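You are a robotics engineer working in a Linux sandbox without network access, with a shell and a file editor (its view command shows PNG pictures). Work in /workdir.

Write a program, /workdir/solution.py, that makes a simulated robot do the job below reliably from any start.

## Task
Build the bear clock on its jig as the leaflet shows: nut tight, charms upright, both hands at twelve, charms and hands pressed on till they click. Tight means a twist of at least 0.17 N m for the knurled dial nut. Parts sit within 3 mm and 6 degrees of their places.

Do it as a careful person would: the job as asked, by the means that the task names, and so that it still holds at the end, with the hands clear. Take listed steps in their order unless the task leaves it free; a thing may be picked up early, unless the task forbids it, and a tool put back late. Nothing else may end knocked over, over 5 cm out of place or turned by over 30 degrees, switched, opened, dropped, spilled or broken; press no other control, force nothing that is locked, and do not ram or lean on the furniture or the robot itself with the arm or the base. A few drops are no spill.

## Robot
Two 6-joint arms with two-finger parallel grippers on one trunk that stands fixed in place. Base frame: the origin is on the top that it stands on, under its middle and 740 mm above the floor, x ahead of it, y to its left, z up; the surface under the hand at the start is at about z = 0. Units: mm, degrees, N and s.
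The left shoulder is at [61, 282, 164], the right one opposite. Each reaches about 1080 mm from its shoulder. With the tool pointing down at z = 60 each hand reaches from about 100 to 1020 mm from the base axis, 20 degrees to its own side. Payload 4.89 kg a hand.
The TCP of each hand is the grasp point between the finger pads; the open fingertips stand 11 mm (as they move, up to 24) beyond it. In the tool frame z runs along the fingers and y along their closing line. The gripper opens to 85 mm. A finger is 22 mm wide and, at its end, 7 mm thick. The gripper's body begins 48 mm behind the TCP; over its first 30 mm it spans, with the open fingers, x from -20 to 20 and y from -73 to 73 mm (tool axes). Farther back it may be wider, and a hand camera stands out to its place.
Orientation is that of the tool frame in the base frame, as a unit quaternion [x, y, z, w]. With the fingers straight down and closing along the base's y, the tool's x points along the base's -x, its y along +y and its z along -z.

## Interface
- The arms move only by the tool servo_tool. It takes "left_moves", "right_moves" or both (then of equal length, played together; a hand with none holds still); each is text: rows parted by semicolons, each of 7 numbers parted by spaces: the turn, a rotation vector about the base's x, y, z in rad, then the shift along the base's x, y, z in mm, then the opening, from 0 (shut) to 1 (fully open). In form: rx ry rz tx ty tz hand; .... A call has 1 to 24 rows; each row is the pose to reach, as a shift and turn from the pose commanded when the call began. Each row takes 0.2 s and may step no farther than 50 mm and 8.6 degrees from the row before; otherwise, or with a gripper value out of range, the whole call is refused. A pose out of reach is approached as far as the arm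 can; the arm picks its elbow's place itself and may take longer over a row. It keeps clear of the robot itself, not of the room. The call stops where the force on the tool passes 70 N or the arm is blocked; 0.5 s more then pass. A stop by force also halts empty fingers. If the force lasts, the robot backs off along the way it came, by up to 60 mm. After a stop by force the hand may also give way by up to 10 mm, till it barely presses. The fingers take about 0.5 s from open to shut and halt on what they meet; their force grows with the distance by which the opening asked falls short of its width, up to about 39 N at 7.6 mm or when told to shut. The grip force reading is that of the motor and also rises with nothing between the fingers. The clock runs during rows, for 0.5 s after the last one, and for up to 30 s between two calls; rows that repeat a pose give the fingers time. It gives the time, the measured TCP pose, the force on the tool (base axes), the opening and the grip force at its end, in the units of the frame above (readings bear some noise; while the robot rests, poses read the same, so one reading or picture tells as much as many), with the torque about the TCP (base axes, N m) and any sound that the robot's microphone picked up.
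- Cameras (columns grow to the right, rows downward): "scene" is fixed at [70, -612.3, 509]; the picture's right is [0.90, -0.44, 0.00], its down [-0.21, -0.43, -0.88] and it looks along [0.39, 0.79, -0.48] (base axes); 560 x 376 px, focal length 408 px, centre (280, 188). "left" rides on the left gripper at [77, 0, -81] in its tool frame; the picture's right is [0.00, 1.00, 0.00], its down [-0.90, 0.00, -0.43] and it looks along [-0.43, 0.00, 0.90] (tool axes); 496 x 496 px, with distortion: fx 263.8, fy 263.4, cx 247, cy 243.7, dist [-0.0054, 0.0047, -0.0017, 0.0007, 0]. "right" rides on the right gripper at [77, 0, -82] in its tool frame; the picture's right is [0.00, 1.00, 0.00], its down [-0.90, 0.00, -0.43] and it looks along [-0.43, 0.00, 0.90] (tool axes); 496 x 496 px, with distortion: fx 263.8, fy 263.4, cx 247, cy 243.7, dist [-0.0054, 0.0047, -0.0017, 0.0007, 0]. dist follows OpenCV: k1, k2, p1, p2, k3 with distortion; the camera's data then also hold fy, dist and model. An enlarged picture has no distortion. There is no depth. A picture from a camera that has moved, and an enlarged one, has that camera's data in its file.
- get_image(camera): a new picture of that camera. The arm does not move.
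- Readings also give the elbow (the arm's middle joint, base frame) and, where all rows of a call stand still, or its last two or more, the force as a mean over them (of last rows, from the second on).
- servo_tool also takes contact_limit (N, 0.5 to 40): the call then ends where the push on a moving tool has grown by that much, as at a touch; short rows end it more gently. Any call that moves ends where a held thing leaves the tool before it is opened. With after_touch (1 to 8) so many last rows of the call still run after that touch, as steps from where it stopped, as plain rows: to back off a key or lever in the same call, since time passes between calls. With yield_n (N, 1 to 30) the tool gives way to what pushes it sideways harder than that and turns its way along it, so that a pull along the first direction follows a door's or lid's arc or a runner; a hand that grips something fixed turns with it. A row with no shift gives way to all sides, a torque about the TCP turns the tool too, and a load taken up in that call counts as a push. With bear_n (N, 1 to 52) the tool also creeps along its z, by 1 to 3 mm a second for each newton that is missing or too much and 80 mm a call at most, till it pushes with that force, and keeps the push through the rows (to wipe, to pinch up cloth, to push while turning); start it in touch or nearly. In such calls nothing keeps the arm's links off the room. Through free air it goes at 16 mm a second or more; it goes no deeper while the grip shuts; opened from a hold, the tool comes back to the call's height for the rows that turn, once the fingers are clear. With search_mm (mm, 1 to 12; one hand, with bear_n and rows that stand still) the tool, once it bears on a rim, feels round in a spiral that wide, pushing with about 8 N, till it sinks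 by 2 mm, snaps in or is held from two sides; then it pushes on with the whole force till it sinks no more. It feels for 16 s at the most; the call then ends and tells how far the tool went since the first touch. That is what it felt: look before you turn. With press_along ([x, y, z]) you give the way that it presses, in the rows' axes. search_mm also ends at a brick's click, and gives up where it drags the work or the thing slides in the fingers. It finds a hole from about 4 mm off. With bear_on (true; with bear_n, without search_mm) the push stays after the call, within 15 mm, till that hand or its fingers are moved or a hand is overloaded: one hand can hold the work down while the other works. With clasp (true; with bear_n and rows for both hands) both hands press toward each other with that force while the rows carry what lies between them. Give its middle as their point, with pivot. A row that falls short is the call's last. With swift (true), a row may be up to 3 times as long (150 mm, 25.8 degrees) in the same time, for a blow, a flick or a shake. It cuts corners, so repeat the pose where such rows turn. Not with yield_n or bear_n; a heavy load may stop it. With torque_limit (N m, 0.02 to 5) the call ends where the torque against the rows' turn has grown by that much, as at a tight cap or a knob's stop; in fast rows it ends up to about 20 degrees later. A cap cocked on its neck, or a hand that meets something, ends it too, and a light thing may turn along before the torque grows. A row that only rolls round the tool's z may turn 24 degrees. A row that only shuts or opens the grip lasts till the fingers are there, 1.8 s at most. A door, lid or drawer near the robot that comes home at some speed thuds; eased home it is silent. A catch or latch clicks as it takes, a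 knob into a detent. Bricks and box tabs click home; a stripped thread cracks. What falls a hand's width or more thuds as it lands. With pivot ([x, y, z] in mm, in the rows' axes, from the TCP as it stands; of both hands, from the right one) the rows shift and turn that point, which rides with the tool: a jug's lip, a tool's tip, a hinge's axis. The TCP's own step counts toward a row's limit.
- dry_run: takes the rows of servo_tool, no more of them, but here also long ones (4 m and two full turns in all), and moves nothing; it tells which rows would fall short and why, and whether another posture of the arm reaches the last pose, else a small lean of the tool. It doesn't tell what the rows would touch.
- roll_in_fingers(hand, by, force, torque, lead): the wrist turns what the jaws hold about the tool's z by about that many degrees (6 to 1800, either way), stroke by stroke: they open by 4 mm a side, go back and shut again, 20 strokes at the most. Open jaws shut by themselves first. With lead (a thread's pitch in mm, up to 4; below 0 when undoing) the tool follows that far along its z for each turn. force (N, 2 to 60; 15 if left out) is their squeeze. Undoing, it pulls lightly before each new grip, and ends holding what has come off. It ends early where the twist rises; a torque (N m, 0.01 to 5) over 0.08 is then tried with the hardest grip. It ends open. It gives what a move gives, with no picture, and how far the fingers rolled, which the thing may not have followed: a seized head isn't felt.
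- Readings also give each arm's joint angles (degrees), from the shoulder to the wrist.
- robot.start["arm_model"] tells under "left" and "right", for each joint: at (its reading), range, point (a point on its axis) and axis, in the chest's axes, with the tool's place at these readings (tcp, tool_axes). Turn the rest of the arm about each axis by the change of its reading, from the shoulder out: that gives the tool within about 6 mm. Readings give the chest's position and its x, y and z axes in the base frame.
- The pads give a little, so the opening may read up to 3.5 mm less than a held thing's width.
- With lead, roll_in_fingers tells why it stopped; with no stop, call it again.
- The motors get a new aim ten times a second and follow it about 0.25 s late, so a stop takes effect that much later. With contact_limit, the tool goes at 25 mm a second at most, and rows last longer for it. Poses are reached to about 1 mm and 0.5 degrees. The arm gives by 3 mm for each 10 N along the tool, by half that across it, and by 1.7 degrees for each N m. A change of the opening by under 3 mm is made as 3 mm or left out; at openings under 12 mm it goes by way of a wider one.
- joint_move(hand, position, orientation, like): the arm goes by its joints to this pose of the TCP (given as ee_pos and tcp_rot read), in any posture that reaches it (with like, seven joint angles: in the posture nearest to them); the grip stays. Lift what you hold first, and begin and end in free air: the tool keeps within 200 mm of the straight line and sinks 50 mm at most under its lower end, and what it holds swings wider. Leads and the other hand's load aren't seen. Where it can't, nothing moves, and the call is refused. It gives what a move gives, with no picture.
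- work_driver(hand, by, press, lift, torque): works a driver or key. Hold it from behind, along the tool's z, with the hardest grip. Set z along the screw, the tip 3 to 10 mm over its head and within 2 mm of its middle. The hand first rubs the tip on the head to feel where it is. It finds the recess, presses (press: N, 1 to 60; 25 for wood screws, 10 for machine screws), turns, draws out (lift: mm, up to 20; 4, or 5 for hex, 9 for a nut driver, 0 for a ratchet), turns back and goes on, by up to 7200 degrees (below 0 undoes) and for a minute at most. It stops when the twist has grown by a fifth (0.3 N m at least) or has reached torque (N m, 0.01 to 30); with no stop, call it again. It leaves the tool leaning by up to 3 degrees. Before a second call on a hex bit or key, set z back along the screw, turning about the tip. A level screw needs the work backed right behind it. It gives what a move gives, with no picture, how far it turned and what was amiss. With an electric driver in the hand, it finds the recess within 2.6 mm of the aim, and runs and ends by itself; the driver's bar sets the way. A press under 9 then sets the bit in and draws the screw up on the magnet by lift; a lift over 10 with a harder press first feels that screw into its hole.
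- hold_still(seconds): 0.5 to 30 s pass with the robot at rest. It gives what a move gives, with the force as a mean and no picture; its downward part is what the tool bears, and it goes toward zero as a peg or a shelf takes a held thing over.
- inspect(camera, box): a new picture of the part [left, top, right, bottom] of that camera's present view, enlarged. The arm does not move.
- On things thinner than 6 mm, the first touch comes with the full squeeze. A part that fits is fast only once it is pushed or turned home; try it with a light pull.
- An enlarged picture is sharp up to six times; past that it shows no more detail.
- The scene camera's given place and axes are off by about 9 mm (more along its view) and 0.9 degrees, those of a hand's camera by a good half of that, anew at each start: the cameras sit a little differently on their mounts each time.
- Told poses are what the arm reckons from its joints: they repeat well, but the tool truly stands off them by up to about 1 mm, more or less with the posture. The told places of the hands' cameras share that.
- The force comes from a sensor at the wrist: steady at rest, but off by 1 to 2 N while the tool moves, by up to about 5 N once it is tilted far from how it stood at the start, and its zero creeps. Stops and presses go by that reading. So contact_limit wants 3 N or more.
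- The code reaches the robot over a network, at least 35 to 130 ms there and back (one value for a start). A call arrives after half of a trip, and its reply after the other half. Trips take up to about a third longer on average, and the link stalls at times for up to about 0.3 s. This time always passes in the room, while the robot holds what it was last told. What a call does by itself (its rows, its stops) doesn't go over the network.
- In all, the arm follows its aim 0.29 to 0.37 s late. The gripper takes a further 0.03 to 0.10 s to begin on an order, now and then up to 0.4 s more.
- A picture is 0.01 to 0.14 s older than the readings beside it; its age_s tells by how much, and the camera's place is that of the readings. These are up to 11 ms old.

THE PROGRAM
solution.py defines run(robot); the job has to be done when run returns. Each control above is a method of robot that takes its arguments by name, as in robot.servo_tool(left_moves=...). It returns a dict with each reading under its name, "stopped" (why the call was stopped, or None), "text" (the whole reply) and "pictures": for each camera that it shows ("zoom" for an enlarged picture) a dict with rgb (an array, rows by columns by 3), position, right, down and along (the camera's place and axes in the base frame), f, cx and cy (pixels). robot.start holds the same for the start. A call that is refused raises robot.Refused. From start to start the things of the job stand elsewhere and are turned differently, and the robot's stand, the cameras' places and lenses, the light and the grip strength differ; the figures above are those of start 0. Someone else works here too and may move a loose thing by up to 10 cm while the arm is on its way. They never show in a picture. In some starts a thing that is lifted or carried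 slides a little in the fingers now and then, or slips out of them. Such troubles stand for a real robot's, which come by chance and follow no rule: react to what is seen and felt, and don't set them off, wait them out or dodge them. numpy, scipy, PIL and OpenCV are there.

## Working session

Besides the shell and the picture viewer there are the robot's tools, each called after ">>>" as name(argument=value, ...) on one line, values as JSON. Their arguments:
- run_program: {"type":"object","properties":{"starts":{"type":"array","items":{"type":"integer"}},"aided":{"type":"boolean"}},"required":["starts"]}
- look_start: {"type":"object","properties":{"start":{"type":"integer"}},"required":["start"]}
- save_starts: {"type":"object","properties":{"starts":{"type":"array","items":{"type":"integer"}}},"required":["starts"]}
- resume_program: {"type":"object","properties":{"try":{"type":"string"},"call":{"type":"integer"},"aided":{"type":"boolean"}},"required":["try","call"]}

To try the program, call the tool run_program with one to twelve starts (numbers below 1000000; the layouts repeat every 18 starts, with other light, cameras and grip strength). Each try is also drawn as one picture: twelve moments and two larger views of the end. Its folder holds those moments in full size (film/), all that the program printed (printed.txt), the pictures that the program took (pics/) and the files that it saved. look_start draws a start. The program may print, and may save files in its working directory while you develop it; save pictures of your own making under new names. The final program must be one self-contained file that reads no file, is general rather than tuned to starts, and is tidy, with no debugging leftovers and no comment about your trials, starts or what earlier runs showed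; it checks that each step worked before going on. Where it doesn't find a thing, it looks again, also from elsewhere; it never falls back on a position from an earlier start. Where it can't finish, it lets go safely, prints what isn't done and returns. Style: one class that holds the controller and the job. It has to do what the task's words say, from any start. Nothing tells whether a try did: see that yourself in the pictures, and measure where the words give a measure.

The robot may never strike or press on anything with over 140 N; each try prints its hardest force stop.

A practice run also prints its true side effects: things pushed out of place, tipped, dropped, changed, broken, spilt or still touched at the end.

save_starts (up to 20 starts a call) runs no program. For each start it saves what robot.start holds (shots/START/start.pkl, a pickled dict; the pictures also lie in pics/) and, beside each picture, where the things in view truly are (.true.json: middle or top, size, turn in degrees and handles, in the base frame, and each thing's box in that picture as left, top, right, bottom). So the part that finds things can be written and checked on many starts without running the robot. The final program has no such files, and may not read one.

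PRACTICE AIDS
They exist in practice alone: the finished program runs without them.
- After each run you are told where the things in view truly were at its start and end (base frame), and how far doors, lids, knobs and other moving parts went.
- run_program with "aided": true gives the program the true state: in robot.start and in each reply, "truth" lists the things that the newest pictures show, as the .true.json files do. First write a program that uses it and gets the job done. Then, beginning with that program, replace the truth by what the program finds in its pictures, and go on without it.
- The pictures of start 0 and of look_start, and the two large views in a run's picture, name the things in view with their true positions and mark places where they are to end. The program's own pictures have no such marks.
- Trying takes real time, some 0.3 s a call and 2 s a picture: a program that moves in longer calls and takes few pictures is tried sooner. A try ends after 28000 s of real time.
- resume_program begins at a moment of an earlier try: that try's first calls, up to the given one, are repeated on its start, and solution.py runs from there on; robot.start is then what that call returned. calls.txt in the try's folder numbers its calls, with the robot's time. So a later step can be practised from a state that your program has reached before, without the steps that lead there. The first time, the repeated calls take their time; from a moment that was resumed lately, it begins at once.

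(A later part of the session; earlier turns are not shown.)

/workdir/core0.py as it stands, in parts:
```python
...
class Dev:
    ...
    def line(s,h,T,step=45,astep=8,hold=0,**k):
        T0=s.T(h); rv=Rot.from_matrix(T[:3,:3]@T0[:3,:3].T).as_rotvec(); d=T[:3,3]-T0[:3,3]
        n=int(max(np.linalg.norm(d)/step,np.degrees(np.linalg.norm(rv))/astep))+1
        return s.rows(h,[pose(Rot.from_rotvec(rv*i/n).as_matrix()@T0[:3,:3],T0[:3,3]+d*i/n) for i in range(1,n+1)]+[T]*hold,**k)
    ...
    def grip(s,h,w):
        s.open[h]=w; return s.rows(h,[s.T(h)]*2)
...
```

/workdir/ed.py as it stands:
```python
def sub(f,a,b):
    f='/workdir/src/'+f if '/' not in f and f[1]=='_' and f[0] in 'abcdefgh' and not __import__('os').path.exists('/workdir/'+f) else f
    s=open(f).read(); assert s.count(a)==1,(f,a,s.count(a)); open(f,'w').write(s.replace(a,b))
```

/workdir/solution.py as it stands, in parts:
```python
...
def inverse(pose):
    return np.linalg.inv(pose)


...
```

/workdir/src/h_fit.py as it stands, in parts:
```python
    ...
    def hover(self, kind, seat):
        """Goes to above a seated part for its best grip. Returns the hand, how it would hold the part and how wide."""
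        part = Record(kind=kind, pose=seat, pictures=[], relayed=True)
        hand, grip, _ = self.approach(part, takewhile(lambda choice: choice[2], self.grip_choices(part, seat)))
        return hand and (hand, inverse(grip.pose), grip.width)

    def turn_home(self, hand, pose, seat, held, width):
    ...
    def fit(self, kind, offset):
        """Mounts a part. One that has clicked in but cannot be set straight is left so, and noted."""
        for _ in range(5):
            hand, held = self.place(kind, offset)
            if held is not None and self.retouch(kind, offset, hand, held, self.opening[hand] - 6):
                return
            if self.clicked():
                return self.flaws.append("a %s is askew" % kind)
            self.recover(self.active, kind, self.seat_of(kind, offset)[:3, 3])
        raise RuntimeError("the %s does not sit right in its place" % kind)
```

```bash
cd /workdir; python3 - <<'E'
from ed import sub
h='/workdir/src/h_fit.py'
sub(h,'''                return self.flaws.append("a %s is askew" % kind)
''','''                self.flaws.append("a %s is askew" % kind)
                return
''')
sub(h,"        return hand and (hand, inverse(grip.pose), grip.width)\n","        return (hand, inverse(grip.pose), grip.width) if hand else None\n")
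E
rm -rf tmp/src_059; cp -r src tmp/src_059; python3 build.py final; cp solution.py tmp/before.py; cat > t_wrap.py <<'E'
"wraps lines over 120 columns at the shallowest bracketed break; lists those it cannot"
import tokenize,io,glob,build
LIM=120
def breaks(src):
    "line -> [(col, depth, indent, rank)]"
    out={}; stack=[]; prev=None
    for t in tokenize.generate_tokens(io.StringIO(src).readline):
        if t.type in(tokenize.NL,tokenize.COMMENT): continue
        if stack and prev and prev.end[0]==t.start[0]:
            rank=None
            if t.string in('for',) : rank=0
            elif t.string in('if','or') : rank=1
            elif t.string in('and','else'): rank=1.5
            elif prev.string==',' and t.string not in ')]}' and not stack[-1][1]: rank=1.2
            elif t.string in('+','-') and t.start[1]>prev.end[1] and t.line[t.end[1]]==' ': rank=3
            elif t.string in('@','*') and t.start[1]>prev.end[1] and t.line[t.end[1]]==' ': rank=4
            if rank is not None: out.setdefault(t.start[0],[]).append((t.start[1],len(stack),stack[-1][0],rank))
        if stack and t.string=='for' : stack[-1][1]=True
        if stack and t.string=='in': stack[-1][1]=False
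        if t.type==tokenize.OP and t.string in '([{': stack.append([t.end[1],False])
        if t.type==tokenize.OP and t.string in ')]}': stack.pop()
        prev=t
    return out
for f in sorted(glob.glob('src/*.py')):
    src=open(f).read(); pre='class X:\n' if src.lstrip('\n').startswith('    ') else ''
    B=breaks(pre+src); L=src.split('\n'); o=[]
    for i,l in enumerate(L):
        if len(l)<=LIM or l.endswith('#dev'): o.append(l); continue
        c=[(d*3+r+abs(col-95)/60,col,ind) for col,d,ind,r in B.get(i+1+bool(pre),[]) if col-1<=LIM and ind+len(l)-col<=LIM and col-ind>12]
        if c and min(c)[0]<6.5:
            _,col,ind=min(c); o+= [l[:col].rstrip(),' '*ind+l[col:]]
        else: o.append(l); print(f[4:5],l)
    open(f,'w').write('\n'.join(o))
E
python3 t_wrap.py
```

```text
2071 lines
b     here, before, after = (np.c_[np.interp(places + step, length, closed[:, 0]), np.interp(places + step, length, closed[:, 1])]
b               + [(lifted(np.vstack([*(ring(radius, 10, ear * 1.05) for ear in EARS), (MUZZLE + [0, 43]) * scale - [0, 43]]), 0), sign)
b STAR = np.vstack([np.array([[0.87, 15.26], [0, 16.14], [-0.87, 15.26], [-4.63, 7.71], [-5.9, 6.78]]) @ turn("z", -72 * point)[:2, :2]
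b HEART = mirrored([[0, -12.62], [2.22, -11.76], [3.95, -10.14], [8.94, -5.19], [10.54, -3.48], [12.05, -1.67], [13.29, 0.35], [14.14, 2.55],
b                   [14.51, 4.87], [14.37, 7.24], [13.17, 9.23], [11.5, 10.83], [9.59, 12.06], [7.26, 12.11], [5.04, 11.47], [3.19, 10.19],
b BEAR = mirrored([[0, -13.2], [4.28, -13.42], [6.47, -13.28], [8.64, -12.72], [10.67, -11.83], [12.51, -10.63], [14.07, -9.07], [15.09, -7.16],
b                  [15.73, -5.1], [16.04, -2.97], [15.83, -0.9], [15.15, 1.14], [14.9, 3.3], [15.86, 5.2], [16.01, 7.3], [15.63, 9.35],
b                  [14.47, 11.03], [12.78, 11.84], [11.01, 12.11], [9.3, 11.53], [7.83, 10.09], [6.55, 8.22], [4.21, 8.38], [0, 8.92]]) + [0, 1.75]
b             grips.append(Record(pose=pose, approach=pose, width=np.ptp(depth), pitch=pitch, plain=aside == 0 and skew < 2,
b     "nut": part_model([(ring(12.35, 36), 0.6, 9.2)], (19, 36), (180, 800), dict.fromkeys(range(0, 360, 15), 0), period=1,
b # A dial that swings in the grip: how steeply it hangs, and leans at last on the posts; the way of its ear up from lying.
b                    pose=ear @ turn("y", pitch) @ shift(outward) @ turn("z", flip) @ DOWN @ shift(z=bite - fingertip(EAR_WIDTH)))
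b     """Tool poses that bring the gripped dial to above its seat. One that hangs is leant with its back on the far posts."""
c         _, score, _, (across, down) = cv2.minMaxLoc(cv2.filter2D(mosaic, -1, template, borderType=cv2.BORDER_CONSTANT) * allowed)
c         reaches.append(((eye + lines * ((near - eye) @ sight) / (lines @ sight)[:, None] - near) @ directions[-1].T).max(0))
c     missing = np.concatenate(reaches) - (model.corners - model.middle).dot(np.einsum("nij,ki->njk", turns, directions)).max(0)
d             links = np.vstack([arm_at(hand, joints[index])[1][0, :WRIST_ON], arm_at(OTHER[hand], PARKED)[1][0, :WRIST_ON]])
e             merit, pose = max((search(group, board_wood, JIG_PLAN, JIG_EDGES, BOARD_TOP, range(0, 90, 3), calibrate=True)
e             if len(self.calibrated) < 2 and pose is not None and np.linalg.norm(pose[:3, 3] - SHOULDER[OTHER[self.main]]) < 1050:
f                 or any(distance_to(body, place) < 0 for body in PEDESTALS + self.room["unexplored"][::3] * ("leaflet" in self.room))):
f         """Finds a loose part of the kind, searching the bench again when the hints run out. One on the clock comes first."""
g                 + [column(shift(*place), 17, -10, 9) for place in others if 60 < np.linalg.norm(place - part.pose[:3, 3]) < 200])
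g                 points = points[sample(membership(picture, "other") * ~own * (1 - picture.robot), project(picture, points)) > 0.6]
g         """What it costs to take a part with the tool in each pose: for leaning, for neighbours and for earlier failures."""
g             costs[index] += min(40, ((np.abs(x) < 13) & (np.abs(y) < (width + PLAY) / 2 + 9) & (z < fingertip(width) + 1)).sum()) / 4
g             costs += 3 * (np.linalg.norm(tools[:, :3, 3] - failed[:3, 3], axis=1) < 25) * (np.abs(tools[:, :3, 1] @ failed[:3, 1]) > 0.95)
g             seating = fetching + cramped + self.awkwardness(hand, seat[:3, 3]) + np.abs(at_seat - at_part) / 300 + np.abs(pitches) / 10
g             if self.reachable(hand, way, width + PLAY, bodies) and (not straight or self.can_seat(hand, part.kind, seat @ local[index], width, 0.7)):
g                 if self.travel(hand, standoff, ["movement"] * (part.kind == "movement")) and self.attainable(hand, [part.pose @ grip.approach]):
g         """Picks a part up: returns the hand, the grip and whether it suits the seat. If that fails, looks again and returns three times None."""
g         room = np.min([distance_to(body, spots + [0, 0, 5]) for body in self.obstacles(("table", "clutter")) + PEDESTALS], 0)
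h         """Fetches a part to above its seat. Returns the hand, how the part is held and the tool's pose with it seated."""
h         """Pushes down, at most by a depth past a pose, till the force is felt. Returns by how much the tool is short."""
h         """Lowers the held part into its seat; with feel, it feels round for the way in. Returns by how much it is short.
h         """Brings a part into its seat and lets go. Returns the hand and how it held the part, None if it did not go in."""
h         """From above a seat: its pose and that of the part in it, None if none is seen. A charm that leans counts as proud."""
h         if best[0] is None and kind in CHARMS and membership(picture, kind)[silhouette(picture, model.layers, seat) > 0].mean() > 0.4:
i         """From the stand-off, checks that the dial is still there and lifts it. Returns the way it took, if it is held."""
i         fits = [fit_pose([picture], tool @ turn("y", droop) @ turn("z", yaw) @ held, printed(DIAL_EDGES), [6, 4, 3, 2, 1, 0.7])
i                 if self.travel(hand, self.dial @ grip.pose @ shift(z=-STANDOFF)) and self.attainable(hand, [self.dial @ grip.pose]):
j         """While a click is owing, as after a finger has popped a neighbour, goes over the charms again, the nearest first."""
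```

```bash
cd /workdir; diff -r tmp/src_059 src | grep '^>' | cut -c3- | head -130; grep -n -A2 "here, before, after\|^STAR =\|ear \* 1.05\|^HEART =" src/b_models.py | cut -c1-150 | tail -14; grep -n -B1 -A2 "merit, pose = max((search" src/e_survey.py; grep -n -B2 "pose=ear @ turn" src/b_models.py
```

```text
PEDESTALS = [column(shift(x, y), radius, 0, top) for x, y, _ in SHOULDER.values()
             for radius, top in ((77, 30), (66, 105))]
MAST = [column(np.eye(4), 48, 0, 85), solid(shift(-10), 94, 40, 75, 125, 20),
        column(shift(-8, 0, 105) @ turn("y", -13), 28, 0, 750),
RACK_EDGES = np.vstack([along(rectangle(112, 84), RACK_TOP, 56)] + [circle(r, RACK_TOP, 8, (x, y))
                                                                    for x, y, r in RACK_HOLES])
    + [circle(13.5, 0, 16, (side * 80.2, 91.5)) for side in (1, -1)] + [circle(5.9, 0, 10, (side * 34.4, 22))
                                                                        for side in (1, -1)])
DIAL_SPOTS = ([(DIAL_RIM[::2, :3] + step * np.cross(DIAL_RIM[::2, 3:], [0, 0, 1]), sign)
               for step, sign in ((-5, 1), (9, -1))]
BEAR_FACE = np.vstack([along(ring(1, 48) * [4.84, 3.85] + [0, -4.22], 17.25, 28)]
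                      + [circle(1.67, 17.25, 12, (x, 9.32)) for x in (-11.54, 11.54)])
def part_model(layers, length, area, directions=dict.fromkeys(range(0, 360, 6), 0), peg=0.0,
               period=360, front=(), details=(), hub=False):
    return np.vstack([ring(radius, 12, corner, 180 + 90 * index)[:4]
                      for index, corner in enumerate(rectangle(half - radius, half - radius))])
        steps = [shift(*apply(turn("y", -angle), [215.5 - angle / 3.65, 0, 4.5]) - [217.4, 0, 5.6])
                 for angle in np.linspace(swing, LEANING, 14)]
    walls = [solid(pose, 40, 40, 0, NEST_FLOOR - 0.5)] + [solid(pose @ shift(x, y), 11.5, 11.5, 0, 52)
                                                          for x, y in rectangle(25, 25)]
    return [solid(pose, 112, 112, 0, BOARD_TOP)] + walls + [column(pose @ shift(x, y), 7.5, 0, POST_TOP)
                                                            for x, y in POSTS]
    spheres += [np.c_[arm_at(name, joints)[1][0], LINKS[:, 5] + 3][:WRIST_ON]
                for name, joints in picture.joints.items()]
    stiffness = np.r_[np.full(6, 1e3) if slack is None else slack, [10] * 3, [1] * 3,
                      np.full(2 * len(pictures), 0.25)][free] ** -2.0
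            change[free] -= np.linalg.solve(weighted @ slopes + np.diag(stiffness),
                                            weighted @ miss + stiffness * change[free])
    fields = [cv2.blur((2 * pale_wood(picture) - 1).astype(np.float32) * (1 - picture.robot), (5, 5))
              for picture in pictures]
        pose, agreement, _ = fit_pose(pictures, pose, printed(edges), [14, 9, 6, 4, 3, 2][loose:], FREE
                                      if loose else FLAT, calibrate)
    normals = unit(project(picture, apply(pose, shape.edges[:, :3] + 0.1 * shape.edges[:, 3:]))
                   - pixels)[:, ::-1] * [-1, 1]
    behind, ahead = sample(silhouette(picture, shape.layers, pose),
                           pixels[:, None] + np.array([[-1.6], [1.6]]) * normals[:, None]).T / 255
    return np.c_[shape.edges[:, :3],
                 shape.edges[:, 3:] * np.sign(behind - ahead)[:, None]][np.abs(behind - ahead) > 0.6]
        shown = np.concatenate([picture.fields[kind][silhouette(picture, model.layers, now @ back) > 0]
                                for picture in pictures])
            points, pixels, normals, found = find_edges(picture, picture.smooth, edges, pose,
                                                        picture.camera, max(2.0, 0.9 * scale))
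    return Rotation.from_euler("ZXZ", [(bearing, lean, yaw - bearing)
                                       for lean, count in leans[:6 if period == 1 else None]
                                       for bearing in np.arange(count) * 360 / count for yaw in range(0, period, 12)],
                               degrees=True).as_matrix()
        gaps = [(distance_to(body, centres[:, WRIST_ON:]) - radii[WRIST_ON:]).min(1) - PEDESTAL_MARGIN
                for body in PEDESTALS]
            near = distance_to(body, centres[:, len(LINKS) - 1]) < (np.inf if body.half[2] > 20
                                                                    or len(self.load[hand]) > 30 else 260)
        pairs = np.linalg.norm(centres[:, inner, None] - centres[:, None, outer],
                               axis=3) - radii[inner, None] - radii[outer]
        rows = [[*rotation_between(now, pose), *(pose - now)[:3, 3], self.opening[hand] / FULL_OPENING]
                for pose in poses]
        goals = [shift(z=distance) @ now, now @ shift(z=-distance), shift(z=distance / 2) @ now,
                 now @ shift(z=-distance / 2)]
                         centre=np.array([shown["cx"], shown["cy"]]) - 0.5, tool=self.tool(hand),
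                         opening=self.width(hand),
                               for group in (pictures[-1:], pictures)[:len(pictures)]),
                              key=lambda found: found[0], default=(0, None))
        found = [search(pictures, pale_wood, DIAL_PLAN, DIAL_EDGES, height, range(0, 360, 6), loose=True)
                 for height in (69, 40, 9)]
        found = [search(pictures, dark_wood, BLOCK_PLAN, BLOCK_EDGES, 60, [yaw], [(self.jig, 130), (self.dial, 60)])
                 for yaw in range(0, 90, 10)]
        taken = [((self.dial @ offset)[:3, 3], 19 if name == kind else 10 * (kind not in POINTERS))
                 for name, offset in self.mounted]
        if (support in ("leaflet", "mast", "walls") or place[0] < -30
            or any(np.linalg.norm((place - spot)[:2]) < radius for spot, radius in taken)
        at_hole = any(np.linalg.norm(holes[:, :2] - (inverse(board) @ pose)[:2, 3], axis=1).min() < 5
                      for board, holes in boards)
            yield from self.clear_grips(part, seat, [askew(grip, side * roll) for grip in grips if grip.plain
                                                     for side in (1, -1)])
            usable[group] = np.minimum(*(self.gripper_gaps(tools[group], width + extra, bodies)
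                                         for extra in (0, PLAY))) > 0.9
                cramped[group] = 10 * ramp(self.gripper_gaps(seat @ local[group], width + 6, self.room["mounted"]),
                                           4.5, 0)
            choices += [(fetching[index] + 7.5, index, hand, False)
                        for index in np.flatnonzero(usable & np.isfinite(fetching))]
            choices += [(seating[index] - part.relayed * 20, index, hand, True)
                        for index in np.flatnonzero(usable & direct & np.isfinite(seating))]
        self.follow(hand, [shift(z=rise) @ pose @ grip.approach @ shift(z=-back)
                           for rise, back in ((4, 0), (12, 0), (12, 18), (12, STANDOFF))])
        below, above = (np.min([distance_to(body, tracks + [0, 0, rise]) for body in bodies[1:] + PEDESTALS], 0)
                        for rise in (0, 62))
        for x, z, pitch, yaw in product((0, -4, 4), (0, 4), (0, -15, 15), (0, -8, 8, -15, 15)
                                        if kind in POINTERS else [0]):
        spots = np.array([(x, self.jig[1, 3] - SIDE[self.main] * y, 0) for x in range(180, 601, 20)
                          for y in range(-60, 501, 20)], float)
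        merit = np.minimum(room, 70) + 300 * bare - np.linalg.norm(spots - seat[:3, 3],
                                                                   axis=1) / 20 + self.random.uniform(0, 10, len(spots))
        for short, spot, yaw in product((0, 20, 40, 50, 60, 80, 90, 100, 110, 120), spots,
                                        self.random.permutation(12) * 30):
            if drop < 1.5 + min(short, 60) / 5 and self.reachable(hand, way, opening, bodies,
                                                                  0.5) and self.travel(hand, way[0]):
        base, agreement, _ = fit_pose([picture], seat @ inverse(offset),
                                      printed(JIG_EDGES if kind == "movement" else DIAL_EDGES),
        fits = tilt_of(seated @ DOWN) < (5 if kind == "nut" else 25) and self.can_seat(hand, kind, seated,
                                                                                       self.width(hand), -1.5)
            held, seated = self.hold_over(hand, kind, offset, inverse(grip.pose)) if straight else (inverse(grip.pose),
                                                                                                    None)
        touching = planar(*apply(seat, [0, 0, KINDS[kind].layers[0][2] + 0.5 + fingertip(0)]),
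                          yaw_of(above @ DOWN)) @ DOWN
        hand = min(self.calibrated,
                   key=lambda hand: self.awkwardness(hand, self.dial[:3, 3]) + 3 * (hand != self.active))
        way = [shift(*upright[:3, :3] @ (step * [1 - grip.drag, 1, 1])) @ pose @ inverse(ear) @ tool
               for pose, step in zip(way, RAISING)]
        seats, hands = [seat @ turn("z", yaw)
                        for yaw in (0, 90, -90, 180)], sorted(self.calibrated, key=lambda hand: hand != self.main)
            up, down, hanging = self.lifting_way(grip, tool), laying_way(grip, goal), apply(swung(grip, HANGING),
                                                                                            DIAL_POINTS)
        pose, agreement, _ = fit_pose([picture], self.dial, printed(DIAL_EDGES), [4, 3, 2, 1],
                                      slack=[3, 3, 1, 0.3, 0.3, 3])
            if not self.holding(hand) or apart(self.tool(hand),
                                               tool_at(heights[0]))[0] > (45 if heights[0] == top else 12):
            reply = self.command("roll_in_fingers", hand=hand, by=-360 if tight else 720,
                                 force=15, torque=NUT_TORQUE, lead=1 - 2 * tight)
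--
72:             + [(ring(27, 24, ear), 1) for ear in EARS] + [(ring(15, 24, ear * 1.05), -1) for ear in EARS]
73-             + [(MUZZLE, -1)])
74-LEAFLET_PLAN = [(rectangle(250, 18), -1), (rectangle(210, 9, (0, 9)), 1)]
--
79:              + [(lifted(np.vstack([*(ring(radius, 10, ear * 1.05) for ear in EARS), (MUZZLE + [0, 43]) * scale - [0, 43]]), 0), sign)
80-                 for radius, scale, sign in ((9, 0.8, -1), (18, 1.5, 1))])
81-
--
85:STAR = np.vstack([np.array([[0.87, 15.26], [0, 16.14], [-0.87, 15.26], [-4.63, 7.71], [-5.9, 6.78]]) @ turn("z", -72 * point)[:2, :2]
86-                  for point in range(5)])
87:HEART = mirrored([[0, -12.62], [2.22, -11.76], [3.95, -10.14], [8.94, -5.19], [10.54, -3.48], [12.05, -1.67], [13.29, 0.35], [14.14, 2.55],
88-                  [14.51, 4.87], [14.37, 7.24], [13.17, 9.23], [11.5, 10.83], [9.59, 12.06], [7.26, 12.11], [5.04, 11.47], [3.19, 10.19],
89-                  [1.83, 8.26], [0, 6.74]]) - [0, 0.45]
10-            pictures += self.look_round(hand, [330, middle + across, 0], 520, 760, [slant])
11:            merit, pose = max((search(group, board_wood, JIG_PLAN, JIG_EDGES, BOARD_TOP, range(0, 90, 3), calibrate=True)
12-                               for group in (pictures[-1:], pictures)[:len(pictures)]),
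13-                              key=lambda found: found[0], default=(0, None))
197-    """
198-    return [Record(ear=ear, hinged=bite < 5, drag=drag, opening=70 if bite < 5 else 80,
199:                   pose=ear @ turn("y", pitch) @ shift(outward) @ turn("z", flip) @ DOWN @ shift(z=bite - fingertip(EAR_WIDTH)))
```

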